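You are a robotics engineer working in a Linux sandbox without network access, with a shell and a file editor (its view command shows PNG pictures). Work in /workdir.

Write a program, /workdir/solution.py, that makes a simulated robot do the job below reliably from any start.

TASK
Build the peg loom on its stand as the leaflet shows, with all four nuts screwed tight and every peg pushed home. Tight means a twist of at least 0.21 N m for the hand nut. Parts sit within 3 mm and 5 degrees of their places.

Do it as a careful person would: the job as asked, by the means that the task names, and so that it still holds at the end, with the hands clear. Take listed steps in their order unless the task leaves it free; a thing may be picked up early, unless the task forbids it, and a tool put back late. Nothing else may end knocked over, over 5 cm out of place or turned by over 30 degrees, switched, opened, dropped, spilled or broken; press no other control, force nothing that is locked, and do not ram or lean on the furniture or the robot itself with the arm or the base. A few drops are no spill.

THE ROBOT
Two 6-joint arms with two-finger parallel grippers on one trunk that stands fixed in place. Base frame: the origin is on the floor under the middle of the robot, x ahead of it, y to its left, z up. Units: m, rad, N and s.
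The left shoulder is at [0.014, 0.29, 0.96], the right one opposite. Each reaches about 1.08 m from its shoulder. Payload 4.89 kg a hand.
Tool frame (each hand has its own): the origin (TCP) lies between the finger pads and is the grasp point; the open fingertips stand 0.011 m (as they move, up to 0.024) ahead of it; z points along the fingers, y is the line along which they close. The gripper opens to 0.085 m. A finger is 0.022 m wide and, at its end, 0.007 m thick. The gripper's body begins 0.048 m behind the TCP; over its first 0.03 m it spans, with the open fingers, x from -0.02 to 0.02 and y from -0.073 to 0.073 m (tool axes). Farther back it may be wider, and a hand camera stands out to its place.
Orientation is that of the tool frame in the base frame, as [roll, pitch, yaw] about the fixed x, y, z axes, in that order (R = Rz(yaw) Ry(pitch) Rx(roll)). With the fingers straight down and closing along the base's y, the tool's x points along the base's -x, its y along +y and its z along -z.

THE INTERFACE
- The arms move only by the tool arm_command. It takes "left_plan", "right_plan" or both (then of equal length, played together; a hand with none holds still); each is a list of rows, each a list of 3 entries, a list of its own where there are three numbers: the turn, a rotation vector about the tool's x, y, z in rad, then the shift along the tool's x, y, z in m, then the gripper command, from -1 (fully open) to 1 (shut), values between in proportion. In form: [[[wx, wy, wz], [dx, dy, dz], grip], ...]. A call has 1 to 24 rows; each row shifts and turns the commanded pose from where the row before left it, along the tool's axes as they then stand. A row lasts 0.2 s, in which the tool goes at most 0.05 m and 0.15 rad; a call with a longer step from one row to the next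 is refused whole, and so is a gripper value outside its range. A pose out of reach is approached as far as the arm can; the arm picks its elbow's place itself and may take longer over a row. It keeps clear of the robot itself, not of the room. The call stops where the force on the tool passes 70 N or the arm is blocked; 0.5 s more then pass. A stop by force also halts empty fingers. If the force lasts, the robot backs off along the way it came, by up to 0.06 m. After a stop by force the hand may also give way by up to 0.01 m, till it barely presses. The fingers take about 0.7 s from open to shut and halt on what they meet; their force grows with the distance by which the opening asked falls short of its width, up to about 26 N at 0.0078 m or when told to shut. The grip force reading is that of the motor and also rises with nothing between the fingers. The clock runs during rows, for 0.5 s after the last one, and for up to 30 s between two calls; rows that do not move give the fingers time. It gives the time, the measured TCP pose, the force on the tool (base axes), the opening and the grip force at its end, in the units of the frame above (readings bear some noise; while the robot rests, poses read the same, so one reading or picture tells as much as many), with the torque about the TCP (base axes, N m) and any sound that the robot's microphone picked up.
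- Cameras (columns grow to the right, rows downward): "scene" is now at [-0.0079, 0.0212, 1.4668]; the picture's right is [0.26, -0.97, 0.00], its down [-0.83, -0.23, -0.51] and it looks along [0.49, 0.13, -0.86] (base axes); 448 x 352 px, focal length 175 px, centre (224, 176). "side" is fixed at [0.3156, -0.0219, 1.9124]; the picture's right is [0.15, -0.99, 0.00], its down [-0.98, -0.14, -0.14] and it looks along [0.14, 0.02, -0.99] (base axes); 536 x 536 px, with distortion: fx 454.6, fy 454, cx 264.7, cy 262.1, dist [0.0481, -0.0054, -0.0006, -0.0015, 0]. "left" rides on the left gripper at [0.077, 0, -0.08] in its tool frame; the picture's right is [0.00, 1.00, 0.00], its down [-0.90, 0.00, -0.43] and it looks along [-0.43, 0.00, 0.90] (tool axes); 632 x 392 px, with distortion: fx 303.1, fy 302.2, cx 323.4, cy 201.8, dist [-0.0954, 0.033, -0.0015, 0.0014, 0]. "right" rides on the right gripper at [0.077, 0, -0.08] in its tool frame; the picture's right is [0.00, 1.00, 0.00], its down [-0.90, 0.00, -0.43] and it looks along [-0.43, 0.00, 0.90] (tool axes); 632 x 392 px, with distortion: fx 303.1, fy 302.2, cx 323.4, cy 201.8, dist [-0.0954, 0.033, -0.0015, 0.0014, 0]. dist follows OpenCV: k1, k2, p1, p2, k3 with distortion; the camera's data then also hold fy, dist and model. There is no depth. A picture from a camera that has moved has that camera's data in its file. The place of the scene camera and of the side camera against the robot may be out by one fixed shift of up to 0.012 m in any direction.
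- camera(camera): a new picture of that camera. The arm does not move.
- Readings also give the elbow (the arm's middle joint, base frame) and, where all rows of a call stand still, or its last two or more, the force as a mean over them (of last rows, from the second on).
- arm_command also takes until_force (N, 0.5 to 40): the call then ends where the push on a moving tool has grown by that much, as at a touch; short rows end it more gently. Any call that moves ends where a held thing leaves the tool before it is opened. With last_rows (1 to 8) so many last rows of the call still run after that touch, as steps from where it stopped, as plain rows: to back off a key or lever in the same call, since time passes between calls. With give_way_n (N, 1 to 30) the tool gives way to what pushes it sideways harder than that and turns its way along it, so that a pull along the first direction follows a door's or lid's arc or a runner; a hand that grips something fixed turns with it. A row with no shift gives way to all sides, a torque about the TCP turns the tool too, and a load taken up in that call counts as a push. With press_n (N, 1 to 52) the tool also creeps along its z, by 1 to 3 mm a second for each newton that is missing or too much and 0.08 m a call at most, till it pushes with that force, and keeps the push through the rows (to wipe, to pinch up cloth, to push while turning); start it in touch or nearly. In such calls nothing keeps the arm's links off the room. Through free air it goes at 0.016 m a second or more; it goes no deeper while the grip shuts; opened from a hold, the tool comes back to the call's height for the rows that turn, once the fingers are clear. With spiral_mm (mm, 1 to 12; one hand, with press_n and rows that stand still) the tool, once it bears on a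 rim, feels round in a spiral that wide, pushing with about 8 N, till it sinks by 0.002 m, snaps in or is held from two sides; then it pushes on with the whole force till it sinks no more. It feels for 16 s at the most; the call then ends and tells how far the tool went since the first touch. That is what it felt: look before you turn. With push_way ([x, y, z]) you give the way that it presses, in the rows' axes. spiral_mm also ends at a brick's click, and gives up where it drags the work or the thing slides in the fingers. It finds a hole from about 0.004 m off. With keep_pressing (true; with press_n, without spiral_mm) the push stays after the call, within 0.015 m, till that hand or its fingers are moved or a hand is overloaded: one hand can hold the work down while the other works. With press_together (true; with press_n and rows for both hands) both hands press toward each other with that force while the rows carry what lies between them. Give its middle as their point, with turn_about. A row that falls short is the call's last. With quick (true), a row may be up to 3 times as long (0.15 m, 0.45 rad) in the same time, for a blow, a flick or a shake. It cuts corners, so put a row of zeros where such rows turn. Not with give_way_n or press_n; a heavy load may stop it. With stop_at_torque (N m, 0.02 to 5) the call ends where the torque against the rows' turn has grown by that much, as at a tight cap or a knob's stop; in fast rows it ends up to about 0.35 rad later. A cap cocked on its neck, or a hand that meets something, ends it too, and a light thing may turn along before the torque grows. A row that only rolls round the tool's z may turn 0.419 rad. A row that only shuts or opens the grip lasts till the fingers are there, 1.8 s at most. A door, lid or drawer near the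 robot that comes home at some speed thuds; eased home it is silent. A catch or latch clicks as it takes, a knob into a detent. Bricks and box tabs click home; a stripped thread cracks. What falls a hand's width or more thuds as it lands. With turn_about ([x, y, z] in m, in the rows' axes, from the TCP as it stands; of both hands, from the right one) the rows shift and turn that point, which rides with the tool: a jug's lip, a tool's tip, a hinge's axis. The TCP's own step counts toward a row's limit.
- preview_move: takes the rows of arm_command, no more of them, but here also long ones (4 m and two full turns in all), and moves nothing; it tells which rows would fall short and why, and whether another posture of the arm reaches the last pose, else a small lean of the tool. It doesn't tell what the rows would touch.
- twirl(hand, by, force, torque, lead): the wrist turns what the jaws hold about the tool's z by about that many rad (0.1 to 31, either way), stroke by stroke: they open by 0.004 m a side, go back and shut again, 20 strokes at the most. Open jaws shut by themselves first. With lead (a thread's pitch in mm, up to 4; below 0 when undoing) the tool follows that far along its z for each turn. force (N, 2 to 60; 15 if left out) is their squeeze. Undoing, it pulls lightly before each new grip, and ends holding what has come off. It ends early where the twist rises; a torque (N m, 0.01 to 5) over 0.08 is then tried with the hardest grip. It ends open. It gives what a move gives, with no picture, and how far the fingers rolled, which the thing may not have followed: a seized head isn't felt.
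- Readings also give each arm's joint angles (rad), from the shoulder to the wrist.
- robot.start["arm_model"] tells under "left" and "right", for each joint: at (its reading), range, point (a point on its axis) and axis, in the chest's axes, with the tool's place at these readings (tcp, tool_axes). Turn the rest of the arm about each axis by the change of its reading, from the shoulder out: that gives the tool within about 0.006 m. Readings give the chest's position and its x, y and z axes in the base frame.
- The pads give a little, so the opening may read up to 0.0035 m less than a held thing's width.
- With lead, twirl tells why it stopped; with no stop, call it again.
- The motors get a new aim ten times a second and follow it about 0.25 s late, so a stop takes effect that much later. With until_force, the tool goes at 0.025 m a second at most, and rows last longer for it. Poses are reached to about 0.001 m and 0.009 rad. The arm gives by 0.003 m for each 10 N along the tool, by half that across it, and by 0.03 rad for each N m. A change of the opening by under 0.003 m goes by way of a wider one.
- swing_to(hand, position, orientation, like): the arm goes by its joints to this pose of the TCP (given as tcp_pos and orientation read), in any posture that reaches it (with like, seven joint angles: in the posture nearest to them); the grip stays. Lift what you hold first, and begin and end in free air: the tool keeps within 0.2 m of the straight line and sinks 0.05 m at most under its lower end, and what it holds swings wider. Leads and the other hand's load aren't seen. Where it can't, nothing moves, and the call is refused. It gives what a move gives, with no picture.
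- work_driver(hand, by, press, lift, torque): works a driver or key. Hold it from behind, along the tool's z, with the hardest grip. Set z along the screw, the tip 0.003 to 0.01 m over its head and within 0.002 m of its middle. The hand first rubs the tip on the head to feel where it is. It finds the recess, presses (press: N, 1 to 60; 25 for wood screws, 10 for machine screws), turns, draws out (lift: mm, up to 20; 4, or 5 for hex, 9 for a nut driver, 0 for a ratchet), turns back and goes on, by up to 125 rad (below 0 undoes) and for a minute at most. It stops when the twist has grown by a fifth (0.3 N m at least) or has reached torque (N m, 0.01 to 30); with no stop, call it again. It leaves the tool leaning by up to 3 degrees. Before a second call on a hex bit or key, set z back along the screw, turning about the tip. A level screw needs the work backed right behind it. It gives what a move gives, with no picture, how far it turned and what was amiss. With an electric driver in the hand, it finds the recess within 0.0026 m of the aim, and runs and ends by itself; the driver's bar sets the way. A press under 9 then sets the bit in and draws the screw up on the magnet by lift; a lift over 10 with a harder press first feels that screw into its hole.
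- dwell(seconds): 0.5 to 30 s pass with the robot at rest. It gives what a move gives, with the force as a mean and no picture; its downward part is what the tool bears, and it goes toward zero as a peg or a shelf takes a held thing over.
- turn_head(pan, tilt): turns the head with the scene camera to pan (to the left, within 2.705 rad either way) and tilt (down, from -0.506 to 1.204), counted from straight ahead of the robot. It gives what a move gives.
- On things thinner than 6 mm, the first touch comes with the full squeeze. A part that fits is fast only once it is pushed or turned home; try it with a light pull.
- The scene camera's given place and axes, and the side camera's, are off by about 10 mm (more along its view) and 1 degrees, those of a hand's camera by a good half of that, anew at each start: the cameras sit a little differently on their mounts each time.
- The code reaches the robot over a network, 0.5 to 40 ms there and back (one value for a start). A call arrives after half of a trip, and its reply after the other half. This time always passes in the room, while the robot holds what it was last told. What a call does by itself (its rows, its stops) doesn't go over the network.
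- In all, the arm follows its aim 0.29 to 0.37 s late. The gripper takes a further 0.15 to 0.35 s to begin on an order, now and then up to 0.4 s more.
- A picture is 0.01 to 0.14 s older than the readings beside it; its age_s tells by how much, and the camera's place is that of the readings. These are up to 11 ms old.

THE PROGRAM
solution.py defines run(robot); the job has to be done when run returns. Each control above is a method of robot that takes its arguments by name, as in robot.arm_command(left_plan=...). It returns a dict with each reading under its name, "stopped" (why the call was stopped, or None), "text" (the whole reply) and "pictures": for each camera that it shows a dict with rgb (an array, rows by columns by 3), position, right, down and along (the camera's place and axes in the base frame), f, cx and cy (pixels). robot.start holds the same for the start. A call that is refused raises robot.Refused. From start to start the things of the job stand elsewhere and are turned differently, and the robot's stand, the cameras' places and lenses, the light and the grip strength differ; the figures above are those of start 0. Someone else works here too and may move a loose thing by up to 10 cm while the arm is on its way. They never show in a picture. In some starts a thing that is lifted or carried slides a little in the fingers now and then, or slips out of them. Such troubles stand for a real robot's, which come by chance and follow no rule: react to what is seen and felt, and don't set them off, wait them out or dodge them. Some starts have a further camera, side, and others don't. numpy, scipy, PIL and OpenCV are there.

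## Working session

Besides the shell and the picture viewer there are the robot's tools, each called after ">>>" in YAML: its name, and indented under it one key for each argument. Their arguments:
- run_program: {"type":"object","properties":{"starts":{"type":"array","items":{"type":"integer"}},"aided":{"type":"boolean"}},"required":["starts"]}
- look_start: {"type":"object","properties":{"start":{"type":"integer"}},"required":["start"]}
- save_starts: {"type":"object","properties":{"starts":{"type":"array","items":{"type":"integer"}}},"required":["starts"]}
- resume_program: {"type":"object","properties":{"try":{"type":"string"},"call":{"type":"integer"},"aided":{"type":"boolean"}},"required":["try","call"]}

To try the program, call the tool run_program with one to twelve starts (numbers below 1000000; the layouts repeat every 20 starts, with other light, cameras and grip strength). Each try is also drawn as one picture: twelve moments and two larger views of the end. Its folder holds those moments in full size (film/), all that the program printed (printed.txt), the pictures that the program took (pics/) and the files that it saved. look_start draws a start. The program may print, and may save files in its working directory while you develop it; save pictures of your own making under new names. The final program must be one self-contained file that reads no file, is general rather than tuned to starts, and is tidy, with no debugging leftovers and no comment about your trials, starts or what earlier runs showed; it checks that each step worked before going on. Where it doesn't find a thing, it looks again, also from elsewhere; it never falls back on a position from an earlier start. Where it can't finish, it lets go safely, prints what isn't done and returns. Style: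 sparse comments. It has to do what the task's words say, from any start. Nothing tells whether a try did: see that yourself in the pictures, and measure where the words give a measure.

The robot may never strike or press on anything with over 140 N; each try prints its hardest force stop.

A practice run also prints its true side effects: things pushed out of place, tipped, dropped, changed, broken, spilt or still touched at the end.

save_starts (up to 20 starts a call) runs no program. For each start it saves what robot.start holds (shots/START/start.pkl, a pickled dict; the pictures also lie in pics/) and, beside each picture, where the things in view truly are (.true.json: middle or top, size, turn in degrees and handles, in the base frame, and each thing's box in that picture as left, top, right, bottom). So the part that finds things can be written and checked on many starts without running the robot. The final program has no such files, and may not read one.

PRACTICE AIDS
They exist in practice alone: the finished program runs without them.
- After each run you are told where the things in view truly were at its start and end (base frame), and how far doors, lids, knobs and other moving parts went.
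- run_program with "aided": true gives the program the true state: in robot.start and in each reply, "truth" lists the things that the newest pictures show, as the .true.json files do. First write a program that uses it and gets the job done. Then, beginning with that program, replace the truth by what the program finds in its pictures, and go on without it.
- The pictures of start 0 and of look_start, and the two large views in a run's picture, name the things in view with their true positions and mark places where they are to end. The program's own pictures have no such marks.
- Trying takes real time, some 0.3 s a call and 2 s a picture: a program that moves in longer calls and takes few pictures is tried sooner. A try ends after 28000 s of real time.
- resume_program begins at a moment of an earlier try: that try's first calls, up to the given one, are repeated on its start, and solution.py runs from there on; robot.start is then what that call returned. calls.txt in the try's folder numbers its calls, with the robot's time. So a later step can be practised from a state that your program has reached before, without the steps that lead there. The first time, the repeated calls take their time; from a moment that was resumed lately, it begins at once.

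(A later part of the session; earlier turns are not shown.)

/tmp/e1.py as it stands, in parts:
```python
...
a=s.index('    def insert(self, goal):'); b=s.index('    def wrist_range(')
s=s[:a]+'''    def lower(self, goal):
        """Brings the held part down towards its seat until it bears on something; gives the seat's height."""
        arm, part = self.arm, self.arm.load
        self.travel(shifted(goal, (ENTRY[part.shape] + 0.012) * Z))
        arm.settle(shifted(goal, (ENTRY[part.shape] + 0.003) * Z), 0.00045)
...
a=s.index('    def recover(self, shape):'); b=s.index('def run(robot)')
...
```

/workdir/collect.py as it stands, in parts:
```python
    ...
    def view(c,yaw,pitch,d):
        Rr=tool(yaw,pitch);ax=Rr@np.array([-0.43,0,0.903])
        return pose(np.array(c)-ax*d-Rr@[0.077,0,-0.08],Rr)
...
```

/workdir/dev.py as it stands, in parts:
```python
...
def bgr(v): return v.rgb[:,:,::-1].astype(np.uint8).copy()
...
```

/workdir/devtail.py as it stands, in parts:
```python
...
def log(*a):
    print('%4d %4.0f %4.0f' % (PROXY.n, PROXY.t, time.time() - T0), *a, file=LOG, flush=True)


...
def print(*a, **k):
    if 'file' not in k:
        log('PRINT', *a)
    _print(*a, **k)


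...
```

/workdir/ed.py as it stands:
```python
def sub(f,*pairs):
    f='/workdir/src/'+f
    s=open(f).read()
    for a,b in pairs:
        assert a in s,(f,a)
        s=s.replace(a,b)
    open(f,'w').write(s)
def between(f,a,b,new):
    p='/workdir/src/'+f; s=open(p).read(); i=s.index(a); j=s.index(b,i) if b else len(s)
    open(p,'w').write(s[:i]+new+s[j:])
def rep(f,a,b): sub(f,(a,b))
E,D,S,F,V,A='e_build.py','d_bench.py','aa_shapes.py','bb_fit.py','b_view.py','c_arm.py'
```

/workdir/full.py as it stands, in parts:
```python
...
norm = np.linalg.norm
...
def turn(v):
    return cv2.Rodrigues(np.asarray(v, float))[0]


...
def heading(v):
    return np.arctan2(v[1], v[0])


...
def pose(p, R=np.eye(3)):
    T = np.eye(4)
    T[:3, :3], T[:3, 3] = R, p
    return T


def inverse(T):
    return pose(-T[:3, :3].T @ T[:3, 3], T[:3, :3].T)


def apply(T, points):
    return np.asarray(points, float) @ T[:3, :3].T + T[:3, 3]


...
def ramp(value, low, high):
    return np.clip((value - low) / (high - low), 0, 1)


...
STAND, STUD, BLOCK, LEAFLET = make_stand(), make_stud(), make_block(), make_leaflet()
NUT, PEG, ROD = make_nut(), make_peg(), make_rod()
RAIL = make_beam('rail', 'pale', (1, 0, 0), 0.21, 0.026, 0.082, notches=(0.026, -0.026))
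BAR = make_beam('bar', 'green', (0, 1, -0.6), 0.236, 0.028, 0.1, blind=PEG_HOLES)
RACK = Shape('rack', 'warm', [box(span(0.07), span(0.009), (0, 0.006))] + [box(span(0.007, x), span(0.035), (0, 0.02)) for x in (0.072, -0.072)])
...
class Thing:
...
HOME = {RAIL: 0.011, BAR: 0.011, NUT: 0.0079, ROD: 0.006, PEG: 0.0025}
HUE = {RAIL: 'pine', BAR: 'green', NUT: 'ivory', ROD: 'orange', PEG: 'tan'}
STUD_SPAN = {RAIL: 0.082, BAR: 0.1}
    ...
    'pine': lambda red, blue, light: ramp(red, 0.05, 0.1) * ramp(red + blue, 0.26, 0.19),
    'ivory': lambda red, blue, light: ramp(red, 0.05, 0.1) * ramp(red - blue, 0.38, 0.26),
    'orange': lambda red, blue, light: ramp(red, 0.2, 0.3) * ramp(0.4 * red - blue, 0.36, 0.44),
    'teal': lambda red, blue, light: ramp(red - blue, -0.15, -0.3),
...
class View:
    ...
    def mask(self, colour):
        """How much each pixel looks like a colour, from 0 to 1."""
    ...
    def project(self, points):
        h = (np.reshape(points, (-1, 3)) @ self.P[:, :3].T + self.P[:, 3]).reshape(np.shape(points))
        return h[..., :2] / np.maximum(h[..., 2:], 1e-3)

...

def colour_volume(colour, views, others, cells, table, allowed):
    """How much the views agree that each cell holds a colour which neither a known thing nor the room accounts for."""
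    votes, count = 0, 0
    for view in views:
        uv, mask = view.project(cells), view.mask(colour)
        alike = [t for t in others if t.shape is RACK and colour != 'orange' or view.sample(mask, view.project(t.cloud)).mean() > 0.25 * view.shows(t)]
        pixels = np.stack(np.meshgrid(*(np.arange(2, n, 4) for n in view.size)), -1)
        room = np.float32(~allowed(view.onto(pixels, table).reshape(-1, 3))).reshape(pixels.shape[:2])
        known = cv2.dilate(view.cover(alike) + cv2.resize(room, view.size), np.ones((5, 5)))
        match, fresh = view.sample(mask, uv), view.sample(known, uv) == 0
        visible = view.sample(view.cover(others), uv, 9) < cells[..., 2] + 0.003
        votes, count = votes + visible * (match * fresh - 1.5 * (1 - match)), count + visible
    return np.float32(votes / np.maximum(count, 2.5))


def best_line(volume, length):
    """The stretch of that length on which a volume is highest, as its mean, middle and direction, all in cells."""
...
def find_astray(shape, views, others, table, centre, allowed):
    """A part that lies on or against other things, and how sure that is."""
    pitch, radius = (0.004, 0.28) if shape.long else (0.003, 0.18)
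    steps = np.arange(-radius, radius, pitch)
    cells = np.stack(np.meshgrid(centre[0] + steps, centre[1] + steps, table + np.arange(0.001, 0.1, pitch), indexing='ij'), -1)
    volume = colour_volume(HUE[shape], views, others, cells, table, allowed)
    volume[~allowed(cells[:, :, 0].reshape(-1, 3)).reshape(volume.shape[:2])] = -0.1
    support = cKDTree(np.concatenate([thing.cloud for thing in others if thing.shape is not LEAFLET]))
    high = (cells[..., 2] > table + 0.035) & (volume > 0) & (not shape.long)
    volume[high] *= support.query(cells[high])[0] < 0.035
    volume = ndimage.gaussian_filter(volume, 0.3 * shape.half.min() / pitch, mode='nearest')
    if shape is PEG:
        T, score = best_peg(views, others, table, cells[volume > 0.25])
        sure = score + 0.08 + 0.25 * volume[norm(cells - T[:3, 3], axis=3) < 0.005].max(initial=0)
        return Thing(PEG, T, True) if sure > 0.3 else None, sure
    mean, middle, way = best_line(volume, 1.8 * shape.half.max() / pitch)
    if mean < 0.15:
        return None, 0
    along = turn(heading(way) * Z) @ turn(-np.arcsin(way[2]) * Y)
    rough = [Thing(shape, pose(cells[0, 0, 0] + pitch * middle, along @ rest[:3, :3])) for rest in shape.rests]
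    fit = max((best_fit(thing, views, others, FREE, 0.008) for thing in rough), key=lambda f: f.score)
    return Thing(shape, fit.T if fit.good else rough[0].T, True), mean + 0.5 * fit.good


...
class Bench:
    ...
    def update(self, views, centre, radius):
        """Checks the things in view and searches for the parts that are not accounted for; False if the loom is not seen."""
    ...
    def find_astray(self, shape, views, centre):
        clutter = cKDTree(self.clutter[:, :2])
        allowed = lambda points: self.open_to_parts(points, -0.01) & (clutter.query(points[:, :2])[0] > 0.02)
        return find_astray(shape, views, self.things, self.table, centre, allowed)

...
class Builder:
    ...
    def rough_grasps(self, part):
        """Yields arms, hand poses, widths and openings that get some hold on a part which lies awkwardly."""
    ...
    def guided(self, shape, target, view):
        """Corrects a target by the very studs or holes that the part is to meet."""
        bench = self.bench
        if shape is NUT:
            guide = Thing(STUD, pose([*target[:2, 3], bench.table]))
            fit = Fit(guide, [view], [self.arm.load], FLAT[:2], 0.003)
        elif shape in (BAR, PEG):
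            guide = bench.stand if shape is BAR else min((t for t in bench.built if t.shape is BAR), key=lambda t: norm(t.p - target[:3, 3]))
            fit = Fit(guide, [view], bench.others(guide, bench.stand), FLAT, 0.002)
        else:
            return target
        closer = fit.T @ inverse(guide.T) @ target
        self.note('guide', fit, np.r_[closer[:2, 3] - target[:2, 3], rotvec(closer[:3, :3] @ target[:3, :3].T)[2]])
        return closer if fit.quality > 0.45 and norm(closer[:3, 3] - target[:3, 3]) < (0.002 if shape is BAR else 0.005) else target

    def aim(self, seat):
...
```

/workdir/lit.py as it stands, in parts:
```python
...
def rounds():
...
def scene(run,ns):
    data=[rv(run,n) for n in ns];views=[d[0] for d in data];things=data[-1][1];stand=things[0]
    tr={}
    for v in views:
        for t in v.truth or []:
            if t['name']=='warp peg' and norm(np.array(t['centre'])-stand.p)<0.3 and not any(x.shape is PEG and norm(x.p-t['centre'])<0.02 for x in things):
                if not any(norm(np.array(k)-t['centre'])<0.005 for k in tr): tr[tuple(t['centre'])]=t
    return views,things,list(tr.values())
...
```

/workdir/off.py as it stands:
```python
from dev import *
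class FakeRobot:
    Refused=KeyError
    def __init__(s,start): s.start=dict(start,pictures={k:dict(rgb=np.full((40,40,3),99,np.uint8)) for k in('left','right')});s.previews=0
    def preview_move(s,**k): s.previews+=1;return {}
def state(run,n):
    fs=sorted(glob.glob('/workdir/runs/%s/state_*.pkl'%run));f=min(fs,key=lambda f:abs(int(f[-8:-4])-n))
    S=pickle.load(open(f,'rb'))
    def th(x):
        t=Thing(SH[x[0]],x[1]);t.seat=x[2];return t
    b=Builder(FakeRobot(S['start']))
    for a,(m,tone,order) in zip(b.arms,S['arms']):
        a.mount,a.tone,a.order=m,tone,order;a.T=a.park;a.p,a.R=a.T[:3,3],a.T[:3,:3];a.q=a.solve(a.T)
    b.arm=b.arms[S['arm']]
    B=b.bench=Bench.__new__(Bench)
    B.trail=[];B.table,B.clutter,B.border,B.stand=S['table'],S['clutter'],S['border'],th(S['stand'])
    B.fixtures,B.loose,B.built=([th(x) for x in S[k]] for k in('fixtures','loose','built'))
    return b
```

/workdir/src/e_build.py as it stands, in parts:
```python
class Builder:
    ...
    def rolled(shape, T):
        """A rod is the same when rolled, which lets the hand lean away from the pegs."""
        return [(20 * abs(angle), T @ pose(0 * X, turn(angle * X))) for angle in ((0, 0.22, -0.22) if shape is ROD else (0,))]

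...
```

```bash
cd /workdir && sed -i 's/(20 \* abs(angle), T @/(10 * abs(angle), T @/' src/e_build.py && cat t40.py; cat two.sh; for s in 70 72 75; do grep -E "LITTER|ROUND|PRINT|install" runs/038_start$s/log.txt | head -30; done; sed -n 40,80p dev.py
```

```text
from lit import *
from off import state
import full
part_=int(sys.argv[1])
R=rounds();found=[]
last=[(r,n) for r,n in R if n==[m for q,m in R if q==r][-1] and r[-2:]<'70']
for run,ns in last[part_::2]:
    views,things,tr=scene(run,ns);b=state(run,ns[0]);B=b.bench;st=things[0]
    while True:
        c=cKDTree(B.clutter[:,:2])
        part,sure=find_astray(PEG,views[3:11],things,B.table,st.p,lambda p:B.open_to_parts(p,-0.01)&(c.query(p[:,:2])[0]>0.02))
        if sure<0.5: break
        things=things+[part];found.append((run,ns[0],inverse(st.T)@part.T,sure))
pickle.dump(found,open('found%d.pkl'%part_,'wb'))
#!/bin/bash
(python "$@" 0 > o0.txt 2>&1 & python "$@" 1 > o1.txt 2>&1; wait); sort o0.txt o1.txt
  49  117  396 install rail [  0. 100.] built 0 loose ba ba ra ra ro ro nu nu nu nu pe pe pe pe pe pe pe pe pe pe 
  75  197  463 install rail [   0. -100.] built 1 loose ba ba ra ro ro nu nu nu nu pe pe pe pe pe pe pe pe pe pe 
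 102  244  515 install bar [82.  0.] built 2 loose ba ba ro ro nu nu nu nu pe pe pe pe pe pe pe pe pe pe 
 129  292  566 install bar [-82.   0.] built 3 loose ba ro ro nu nu nu nu pe pe pe pe pe pe pe pe pe pe 
 137  306  577  ! install the bar was not caught squarely
 137  306  577 PRINT trying again: the bar was not caught squarely
 151  340  616 install bar [-82.   0.] built 3 loose ro ro nu nu nu nu pe pe pe pe pe pe pe pe pe pe ba 
 195  424  721 LITTER nut [ 49.58 100.  ] 0.7
 207  448  747 LITTER nut [-3.56 68.26] 0.5
 208  449  748 ROUND
 236  506  810 ROUND END
 249  531  837 LITTER nut [ -52.11 -100.  ] 0.0
 265  559  869 LITTER nut [-53.87 100.  ] 0.7
 266  561  871 ROUND
 292  616  928 ROUND END
 304  640  953 LITTER peg [ 0.48 46.55] 0.7
 316  664  985 LITTER peg [  50.56 -100.  ] 0.5
 329  691 1012 LITTER peg [ -8.5  -66.46] 0.7
 330  692 1013 ROUND
 358  747 1060 ROUND END
 363  759 1067 PRINT not done: 4 x nut not tight
  48  117  401 install rail [  0. 100.] built 0 loose ba ba ra ra ro ro nu nu nu nu pe pe pe pe pe pe pe pe pe pe 
  79  206  482 install rail [   0. -100.] built 1 loose ba ba ra ro ro nu nu nu nu pe pe pe pe pe pe pe pe pe pe 
 101  247  524 install bar [82.  0.] built 2 loose ba ba ro ro nu nu nu nu pe pe pe pe pe pe pe pe pe pe 
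 125  293  572 install bar [-82.   0.] built 3 loose ba ro ro nu nu nu nu pe pe pe pe pe pe pe pe pe pe 
 167  375  670 LITTER nut [-5.37 25.71] 0.7
 179  398  697 LITTER nut [ -1.9 100. ] 0.7
 180  400  699 ROUND
 205  455  760 ROUND END
 217  479  787 LITTER nut [ -7.38 -35.17] 0.7
 228  500  807 LITTER nut [  -1.47 -100.  ] 0.0
 229  502  809 ROUND
 256  558  871 ROUND END
 270  582  895 LITTER peg [ -2.08 100.  ] 0.7
 283  607  919 LITTER peg [ 0.48 40.54] 0.5
 297  635  952 LITTER peg [  45.53 -100.  ] 0.5
 298  637  954 ROUND
 324  693 1008 ROUND END
 329  705 1015 PRINT not done: 4 x nut not tight
  45  119  344 install rail [  0. 100.] built 0 loose ba ba ra ra ro ro nu nu nu nu pe pe pe pe pe pe pe pe pe pe 
  72  202  407 install rail [   0. -100.] built 1 loose ba ba ra ro ro nu nu nu nu pe pe pe pe pe pe pe pe pe pe 
  96  245  458 install bar [82.  0.] built 2 loose ba ba ro ro nu nu nu nu pe pe pe pe pe pe pe pe pe pe 
 120  290  507 install bar [-82.   0.] built 3 loose ba ro ro nu nu nu nu pe pe pe pe pe pe pe pe pe pe 
 167  385  605 LITTER nut [  54.27 -100.  ] 0.7
 178  408  627 LITTER nut [ 3.29 54.22] 0.0
 179  410  628 ROUND
 204  464  691 ROUND END
 216  487  717 LITTER nut [  -2.44 -100.  ] 0.7
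 229  513  745 LITTER nut [  1.92 -69.39] 0.7
 230  515  747 ROUND
 256  573  810 ROUND END
 266  594  835 LITTER peg [-3.76 34.58] 0.0
 280  632  871 LITTER peg [ 53.62 100.  ] 0.5
 293  658  896 LITTER peg [  0.97 -34.36] 0.0
 294  660  898 ROUND
 319  716  963 ROUND END
 324  729  976 PRINT not done: 4 x nut not tight
        for s in t.shape.solids: cv2.polylines(im,[cv2.convexHull(px(apply(t.T,s.corners)))],True,(0,0,255) if t in b.loose and t.upright else (255,0,255) if t in b.loose else (255,0,0),1)
    for p in px(b.clutter): cv2.circle(im,tuple(map(int,p)),0,(0,255,255))
    if b.border is not None: cv2.polylines(im,[px(b.border[:,0])],True,(0,255,255),1)
    return im.transpose(1,0,2)[::-1,::-1].copy()
def rv(run,n):
    "view, things, load of a logged run"
    d=pickle.load(open(glob.glob('/workdir/runs/%s/view_%04d.pkl'%(run,n))[0],'rb'))
    a=FA(d['side']);a.T=d['T'];a.width=d['width'];a.mount=d['mount'];a.tone=d['tone']
    pic=dict(d['pic']);pic['rgb']=cv2.imdecode(pic['rgb'],1)
    v=View(pic,a);v.truth=d['truth']
    things=[Thing(SH[s],T) for s,T in d['things'] or []]
    ld=d['load'] and min((t for t in things if t.shape.name==d['load'][0]),key=lambda t:norm(t.p-d['load'][1][:3,3]))
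    return v,things,ld
def views_of(run): return [int(f[-8:-4]) for f in sorted(glob.glob('/workdir/runs/%s/view_*.pkl'%run))]
```

```bash
cd /workdir && cat > t44.py <<'EOF'
from lit import *
from off import state
part_=int(sys.argv[1])
R=[(r,n) for r,n in rounds() if r[-2:]>='70' and r[-2:]!='71']
ims=[]
for run,ns in [R[i] for i in (0,1,3,4,6,7)][part_::2]:
    views,things,tr=scene(run,ns);b=state(run,ns[0]);B=b.bench;st=things[0]
    B.stand=st;B.built=[t for t in things if t.shape in (RAIL,BAR) and norm((t.p-st.p)[:2])<0.12];B.fixtures=[t for t in things if t.shape in (BLOCK,LEAFLET,RACK)]
    for t in B.built: t.seat=inverse(st.T)@t.T
    B.loose=[t for t in things if t not in B.things[:len(B.things)-len(B.loose)]]
    n0=len(B.loose)
    B.update(views[3:11],st.p,0.28)
    found=[(t,9) for t in B.loose if t.shape is NUT and norm(t.p-st.p)<0.2]
    while len(found)<6:
        part,sure=B.find_astray(NUT,views[3:11],st.p)
        if part is None: break
        found.append((part,sure))
        if sure<0.4: break
        B.loose.append(part)
    for t,s in found:
        g=None
        if s>=0.4 and s<9:
            t0=time.time();g=next(b.rough_grasps(t),None)
        print(run[-2:],ns[0],'%.2f'%s,(apply(inverse(st.T),t.p)*1000).round(),(st.T[:3,:3].T@t.T[:3,2]).round(2),'grasp' if g else '')
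    row=[]
    for v in (views[3],views[8],views[10]):
        im=cv2.resize(bgr(v),None,fx=1.5,fy=1.5)
        for t,s in found:
            cv2.polylines(im,[cv2.convexHull((v.project(t.cloud)*1.5).astype(np.int32))],True,(0,0,255) if s<0.4 else (255,0,0) if s<9 else (0,255,0),1)
        row.append(cv2.getRectSubPix(im,(500,440),tuple(map(float,v.project(st.p+0.03*Z)*1.5))))
    ims.append(np.hstack(row))
cv2.imwrite('v/a%d.png'%part_,np.vstack(ims))
EOF
./two.sh t44.py
```

```text
                                          ~~~~~~~~~~~~~~~~^^^^^^^^^^^^^^^^^^^
                                          ~~~~~~~~~~~~~~~~^^^^^^^^^^^^^^^^^^^
       ~~~~~~~~~~~~~~~~~^^^^^^^^^^^^^^
       ~~~~~~~~~~~~~~~~~^^^^^^^^^^^^^^
    B.update(views[3:11],st.p,0.28)
    B.update(views[3:11],st.p,0.28)
    ^^^^^^^^^
    ^^^^^^^^^
    if self.measure_loom(views, 0.008):
    if self.measure_loom(views, 0.008):
    located = bool(sight(self.stand)) and self.locate_loom(sight(self.stand))
    located = bool(sight(self.stand)) and self.locate_loom(sight(self.stand))
    self.note('loom w%.2f' % fit.weakest(), fit, np.r_[(fit.p - self.stand.p)[:2], wrap(heading(fit.T[:3, 0]) - heading(self.stand.T[:3, 0]))])
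    self.note('loom w%.2f' % fit.weakest(), fit, np.r_[(fit.p - self.stand.p)[:2], wrap(heading(fit.T[:3, 0]) - heading(self.stand.T[:3, 0]))])
    ~~~~~~~~^^^^^^^^^^^^^^^^^^^^^^^
    ~~~~~~~~^^^^^^^^^^^^^^^^^^^^^^^
  File "/workdir/full.py", line 1009, in locate_loom
  File "/workdir/full.py", line 1009, in locate_loom
  File "/workdir/full.py", line 1021, in update
  File "/workdir/full.py", line 1021, in update
  File "/workdir/full.py", line 995, in measure_loom
  File "/workdir/full.py", line 995, in measure_loom
  File "/workdir/t44.py", line 12, in <module>
  File "/workdir/t44.py", line 12, in <module>
AttributeError: 'Bench' object has no attribute 'note'
AttributeError: 'Bench' object has no attribute 'note'
Traceback (most recent call last):
Traceback (most recent call last):
```

```bash
cd /workdir && echo "Bench.note=lambda *a:None" >> off.py && ./two.sh t44.py
```

```text
70 210 0.33 [-148.  -99.    1.] [-0.    0.01  1.  ] 
70 210 0.55 [-113.  -91.    1.] [0.   0.01 1.  ] 
70 210 0.84 [-117.  -51.    2.] [-0.    0.01  1.  ] 
70 210 0.87 [ 7. 70. 26.] [-0.01 -0.03  1.  ] grasp
70 210 9.00 [ 52. 166.   9.] [ 0. -0. -1.] 
70 268 0.29 [-148.  -99.    2.] [ 0. -0.  1.] 
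70 268 0.51 [-113.  -92.    2.] [0.   0.02 1.  ] 
70 268 0.78 [-117.  -49.    2.] [-0.   -0.03  1.  ] 
70 268 9.00 [ 52. 165.   9.] [ 0. -0. -1.] 
72 182 0.38 [-153.   35.    2.] [-0.   -0.05  1.  ] 
72 182 0.59 [-29.  47.  21.] [0.   0.01 1.  ] grasp
72 182 9.00 [-17. 166.   9.] [-0. -0. -1.] 
72 231 0.38 [-152.   33.    1.] [-0.    0.01  1.  ] 
72 231 0.56 [-29.  47.  22.] [0.   0.01 1.  ] grasp
72 231 9.00 [-17. 166.   9.] [-0. -0. -1.] 
75 181 0.15 [  61. -119.   53.] [0.39 0.21 0.89] 
75 233 0.16 [  61. -119.   52.] [0.39 0.21 0.89] 
75 233 0.73 [-12. -31.  32.] [-0.17  0.99  0.  ] grasp
```

View /workdir/v/a0.png

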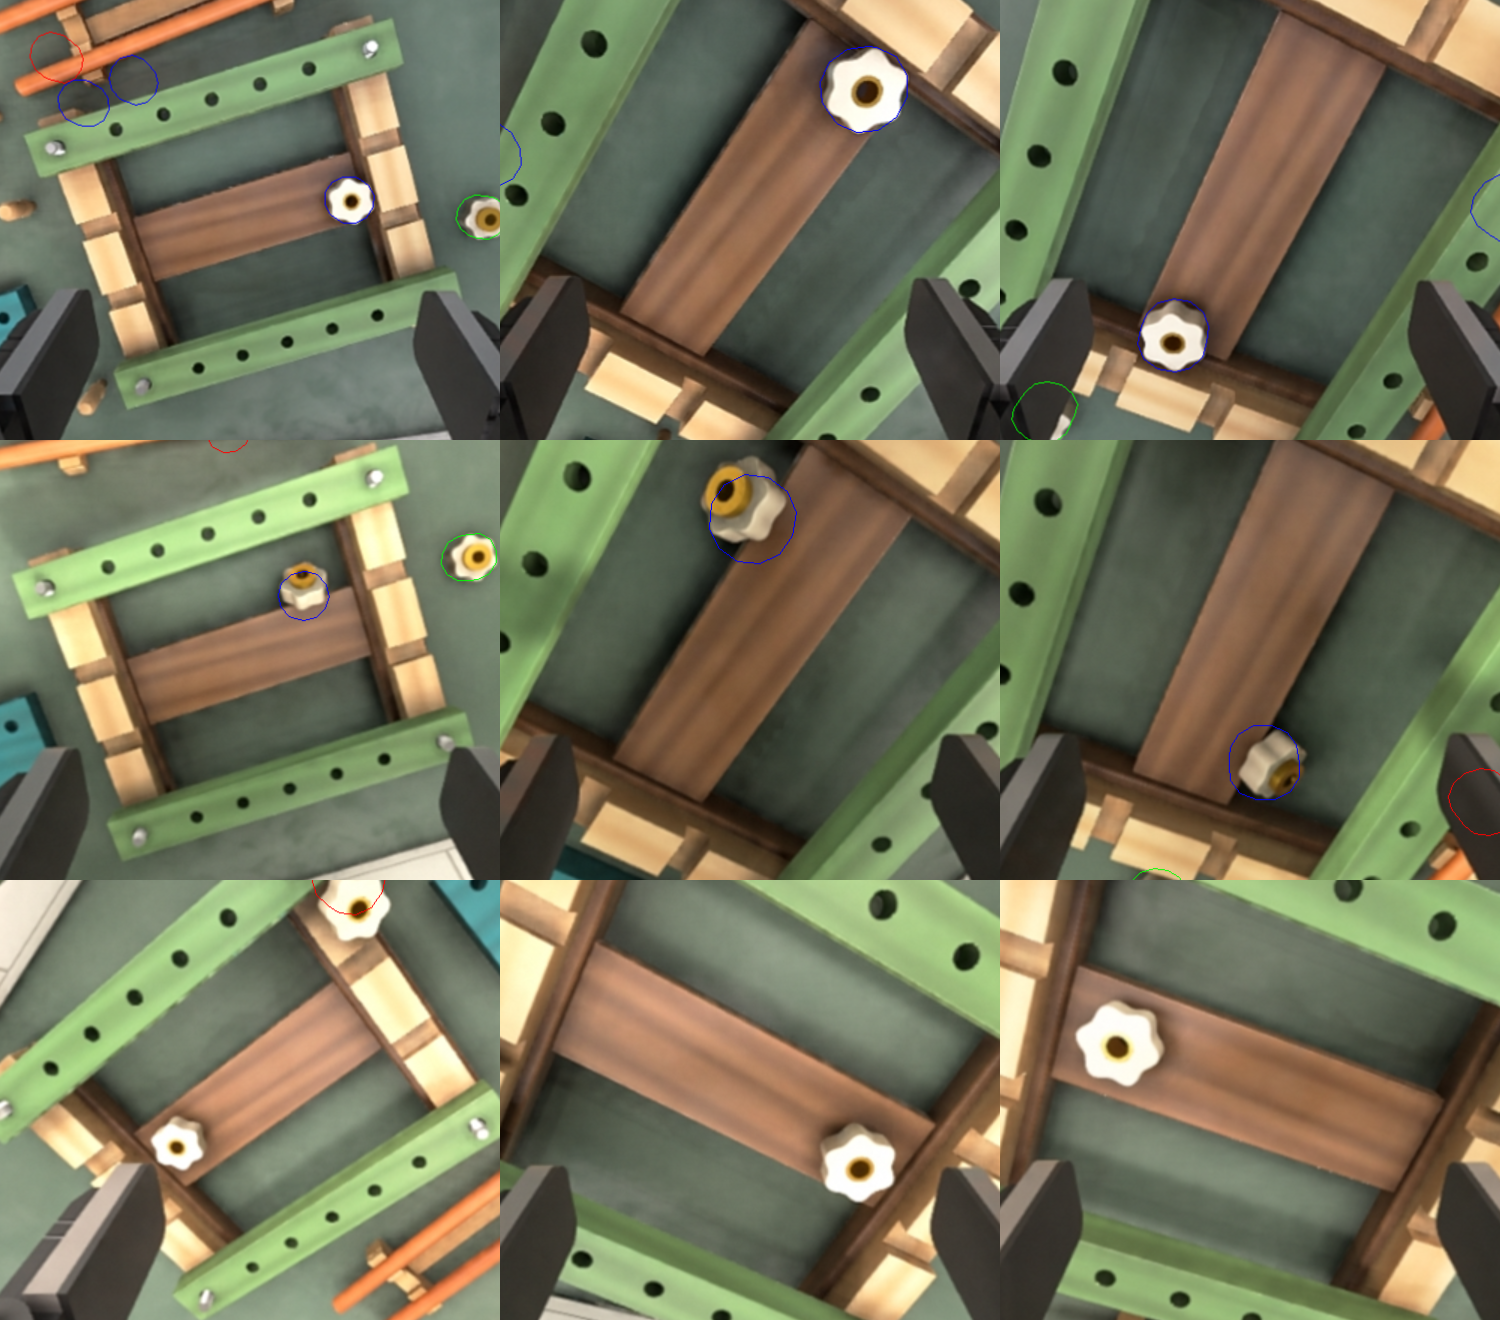

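View /workdir/v/a1.png

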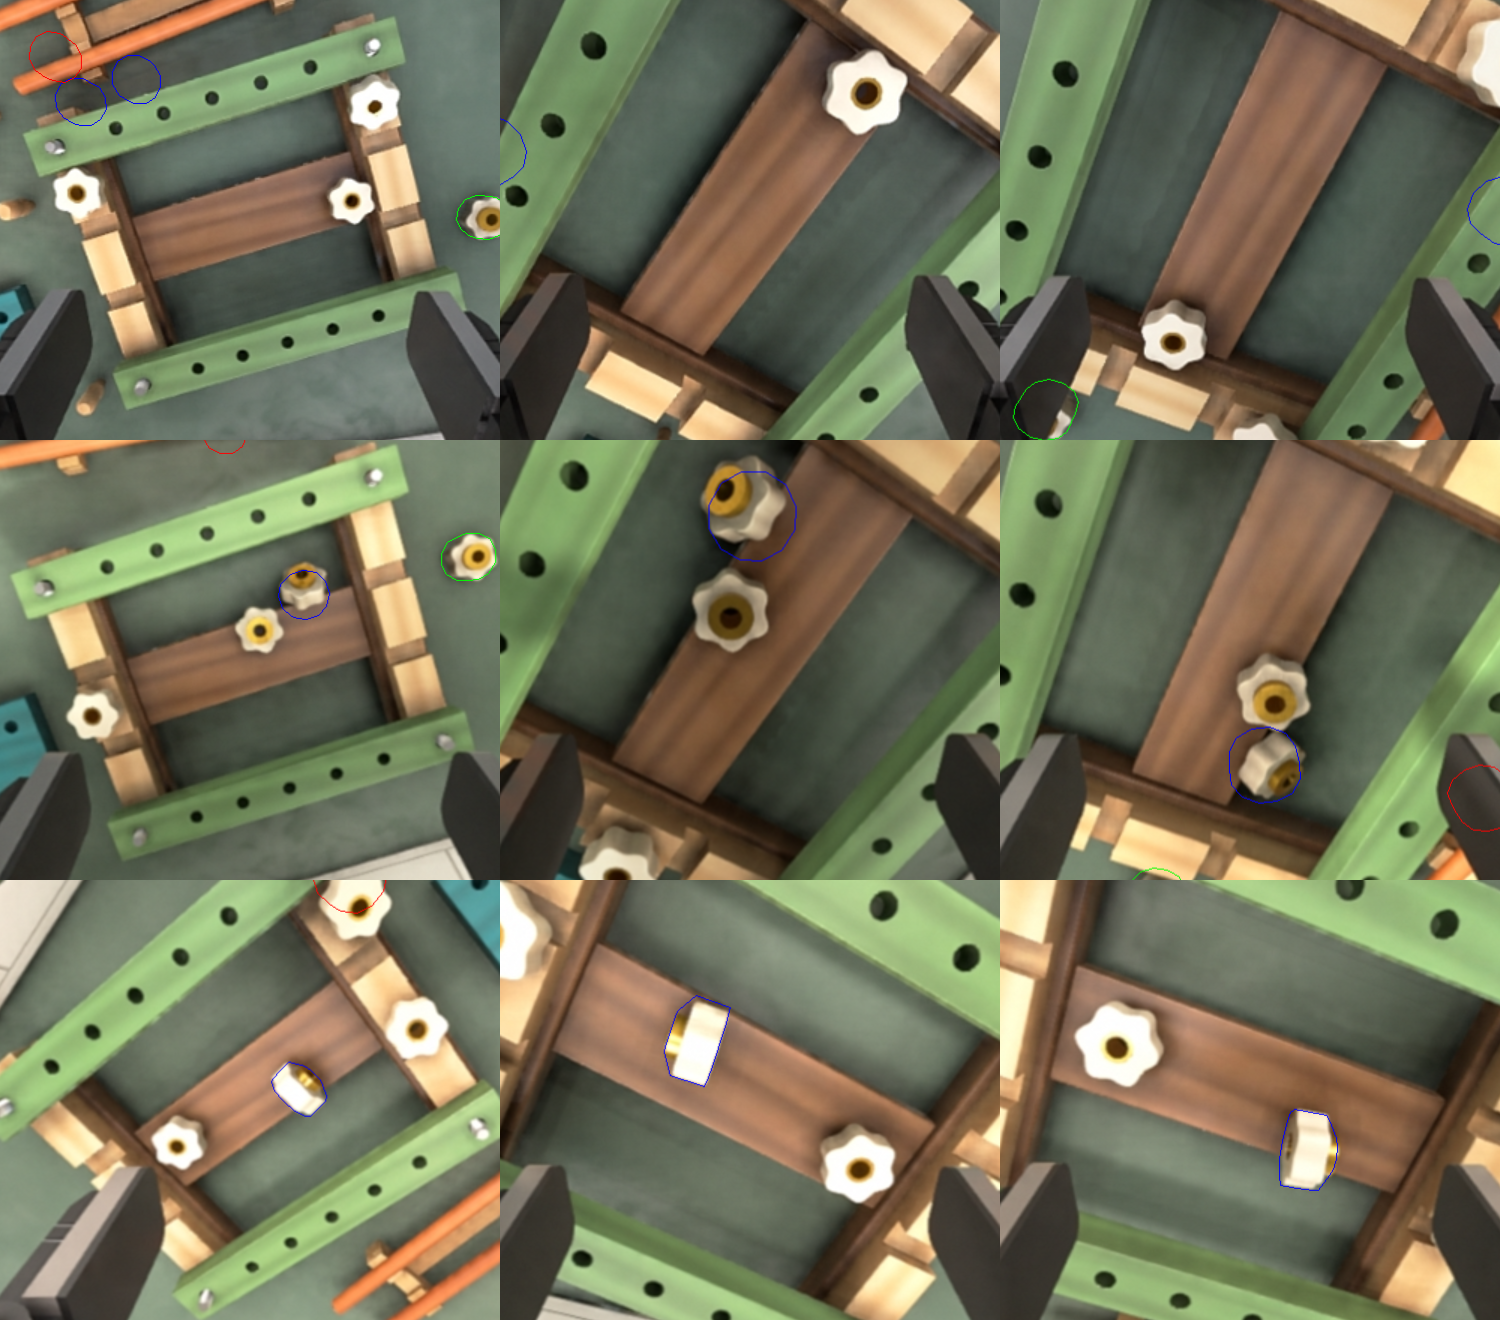

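```bash
cd /workdir && cat > t45.py <<'EOF'
from lit import *
R=[(r,n) for r,n in rounds() if r[-2:]>='70' and r[-2:]!='71']
ims=[]
for run,ns in [R[i] for i in (1,4,7)]:
    views,things,tr=scene(run,ns);st=things[0]
    for v in (views[3],views[9]):
        light=v.relative[...,1];red,blue=np.log(v.relative[...,0]/light),np.log(v.relative[...,2]/light)
        g=lambda m:cv2.cvtColor((np.clip(m,0,1)*255).astype(np.uint8),cv2.COLOR_GRAY2BGR)
        cm=lambda m:cv2.applyColorMap((np.clip(m,0,1)*255).astype(np.uint8),cv2.COLORMAP_JET)
        c=tuple(map(float,v.project(st.p+0.03*Z)))
        ims.append(np.hstack([cv2.getRectSubPix(im,(330,260),c) for im in (bgr(v),g(v.mask('ivory')),cm((red-blue+0.1)/0.6),cm(blue/0.6+0.5),cm(light/3))]))
cv2.imwrite('v/a.png',np.vstack(ims))
EOF
python t45.py
```

```text
(no output)
```

View /workdir/v/a.png

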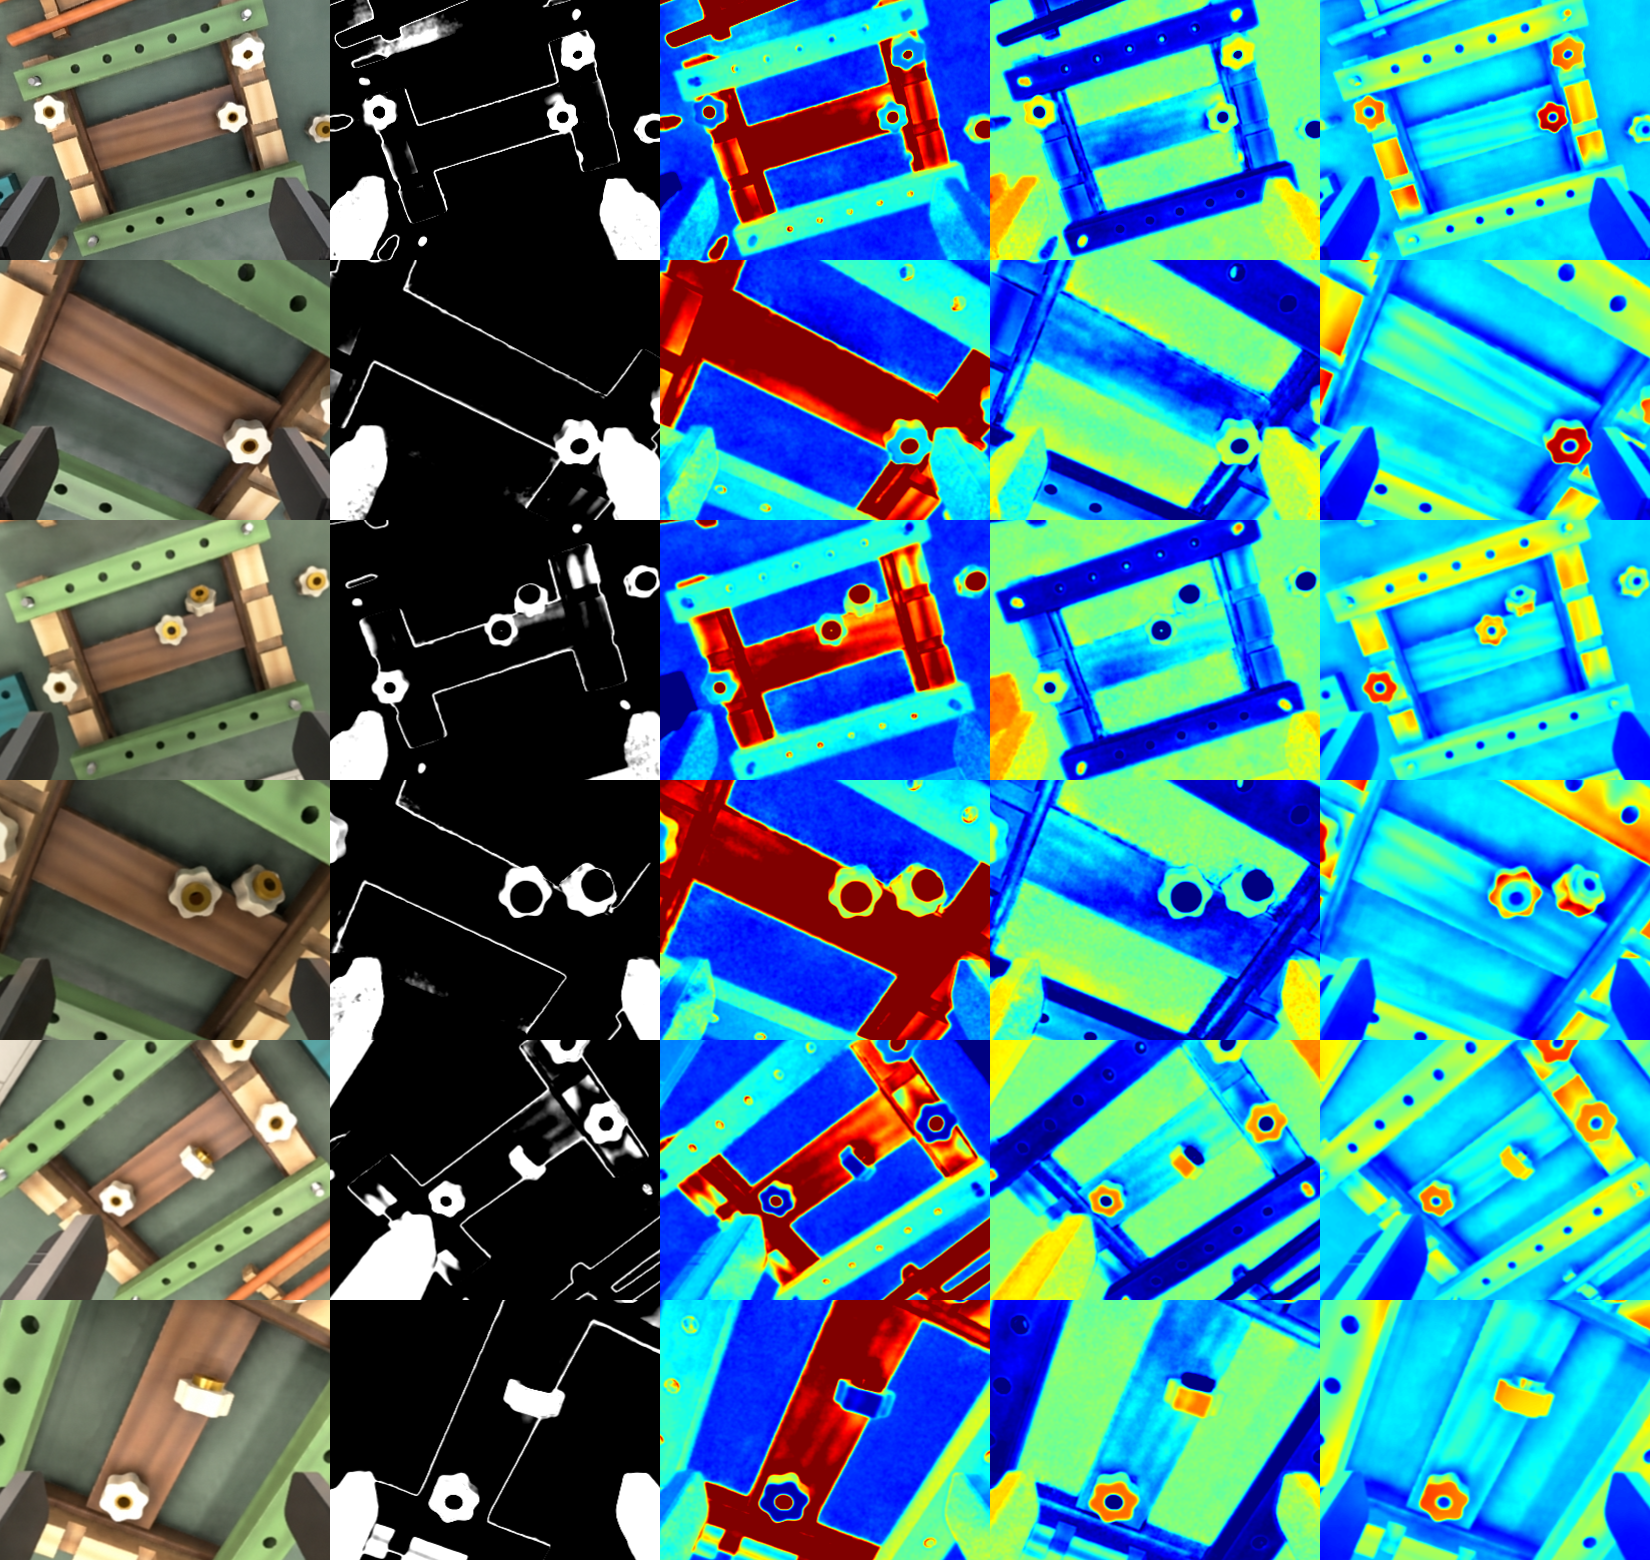

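```bash
cd /workdir && cat > e13.py <<'EOF'
from ed import *
rep(V, """    'ivory': lambda red, blue, light: ramp(red, 0.05, 0.1) * ramp(red - blue, 0.38, 0.26),
""", """    'ivory': lambda red, blue, light: ramp(red, 0.05, 0.1) * ramp(red - blue, 0.38, 0.26) * ramp(light, 0.7, 1),
    'brass': lambda red, blue, light: ramp(red, 0.12, 0.2) * ramp(red + blue, -0.1, -0.25),
""")
rep(S, "HUE = {RAIL: 'pine', BAR: 'green', NUT: 'ivory', ROD: 'orange', PEG: 'tan'}", "HUES = {RAIL: ['pine'], BAR: ['green'], NUT: ['ivory', 'brass'], ROD: ['orange'], PEG: ['tan']}")
rep(F, '''def colour_volume(colour, views, others, cells, table, allowed):
    """How much the views agree that each cell holds a colour which neither a known thing nor the room accounts for."""
''', '''def colour_volume(shape, views, others, cells, table, allowed):
    """How much the views agree that each cell has a part's colour, where neither a known thing nor the room accounts for it."""
''')
rep(F, '''        uv, mask = view.project(cells), view.mask(colour)
        alike = [t for t in others if t.shape is RACK and colour != 'orange' or view''', '''        uv, mask = view.project(cells), np.max([view.mask(colour) for colour in HUES[shape]], axis=0)
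        alike = [t for t in others if t.shape is RACK and shape is not ROD or view''')
rep(F, "colour_volume(HUE[shape], views,", "colour_volume(shape, views,")
rep(F, '''    mean, middle, way = best_line(volume, 1.8 * shape.half.max() / pitch)
    if mean < 0.15:
        return None, 0
    along = turn(heading(way) * Z) @ turn(-np.arcsin(way[2]) * Y)
    rough = [Thing(shape, pose(cells[0, 0, 0] + pitch * middle, along @ rest[:3, :3])) for rest in shape.rests]
''', '''    if shape is NUT:
        volume = ndimage.gaussian_filter(np.maximum(volume, -0.3), 0.005 / pitch, mode='constant')
        mean, middle = volume.max(), np.array(np.unravel_index(volume.argmax(), volume.shape))
        turns = [turn(yaw * Z) @ turn(tilt * X) for tilt in (0.8, np.pi / 2, 2.3) for yaw in np.arange(4) * np.pi / (4 if tilt == np.pi / 2 else 2)]
        turns = [np.eye(3), turn(np.pi * X)] + turns
    else:
        mean, middle, way = best_line(volume, 1.8 * shape.half.max() / pitch)
        turns = [turn(heading(way) * Z) @ turn(-np.arcsin(way[2]) * Y) @ rest[:3, :3] for rest in shape.rests]
    if mean < 0.15:
        return None, 0
    rough = [Thing(shape, pose(cells[0, 0, 0] + pitch * middle, R)) for R in turns]
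''')
EOF
python e13.py && sed -i "s/        part,sure=B.find_astray(NUT,views\[3:11\],st.p)/        t0=time.time();part,sure=B.find_astray(NUT,views[3:11],st.p);dt=time.time()-t0/; s/'grasp' if g else '')/'grasp' if g else '','%.0fs'%dt)/" t44.py && time ./two.sh t44.py
```

```text
70 210 1.01 [ 7. 70. 26.] [-0.01 -0.04  1.  ] grasp 2s
70 210 9.00 [ 52. 166.   9.] [ 0. -0. -1.]  2s
70 268 0.90 [ 7. 70. 26.] [-0.02 -0.03  1.  ] grasp 3s
70 268 0.92 [-51. -98.  48.] [0.   0.01 1.  ] grasp 3s
70 268 1.08 [-53.  95.  50.] [ 0.47 -0.17  0.87] grasp 3s
70 268 9.00 [ 52. 165.   9.] [ 0. -0. -1.]  3s
72 182 0.58 [-36.  51.  13.] [0. 0. 1.] grasp 1s
72 182 9.00 [-17. 166.   9.] [-0. -0. -1.]  1s
72 231 0.92 [  -1. -103.   47.] [-0.    0.02  1.  ] grasp 1s
72 231 1.02 [-17.  12.  24.] [-0.    0.01 -1.  ] grasp 1s
72 231 1.10 [-36.  50.  17.] [ 0.58  0.04 -0.82] grasp 1s
72 231 9.00 [-17. 166.   9.] [-0. -0. -1.]  1s
75 181 0.78 [  52. -113.   50.] [-0.46 -0.03  0.89] grasp 2s
75 181 1.06 [ 4. 55. 25.] [-0.   -0.04  1.  ] grasp 2s
75 233 0.66 [ -17. -103.   47.] [0.02 0.01 1.  ] grasp 1s
75 233 0.79 [  52. -113.   50.] [-0.46 -0.03  0.89] grasp 1s
75 233 1.01 [-12. -31.  32.] [-0.17  0.99  0.  ] grasp 1s
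75 233 1.06 [ 4. 55. 25.] [ 0.   -0.04  1.  ] grasp 1s
real	3m50.398s
user	5m43.110s
sys	0m1.580s
```

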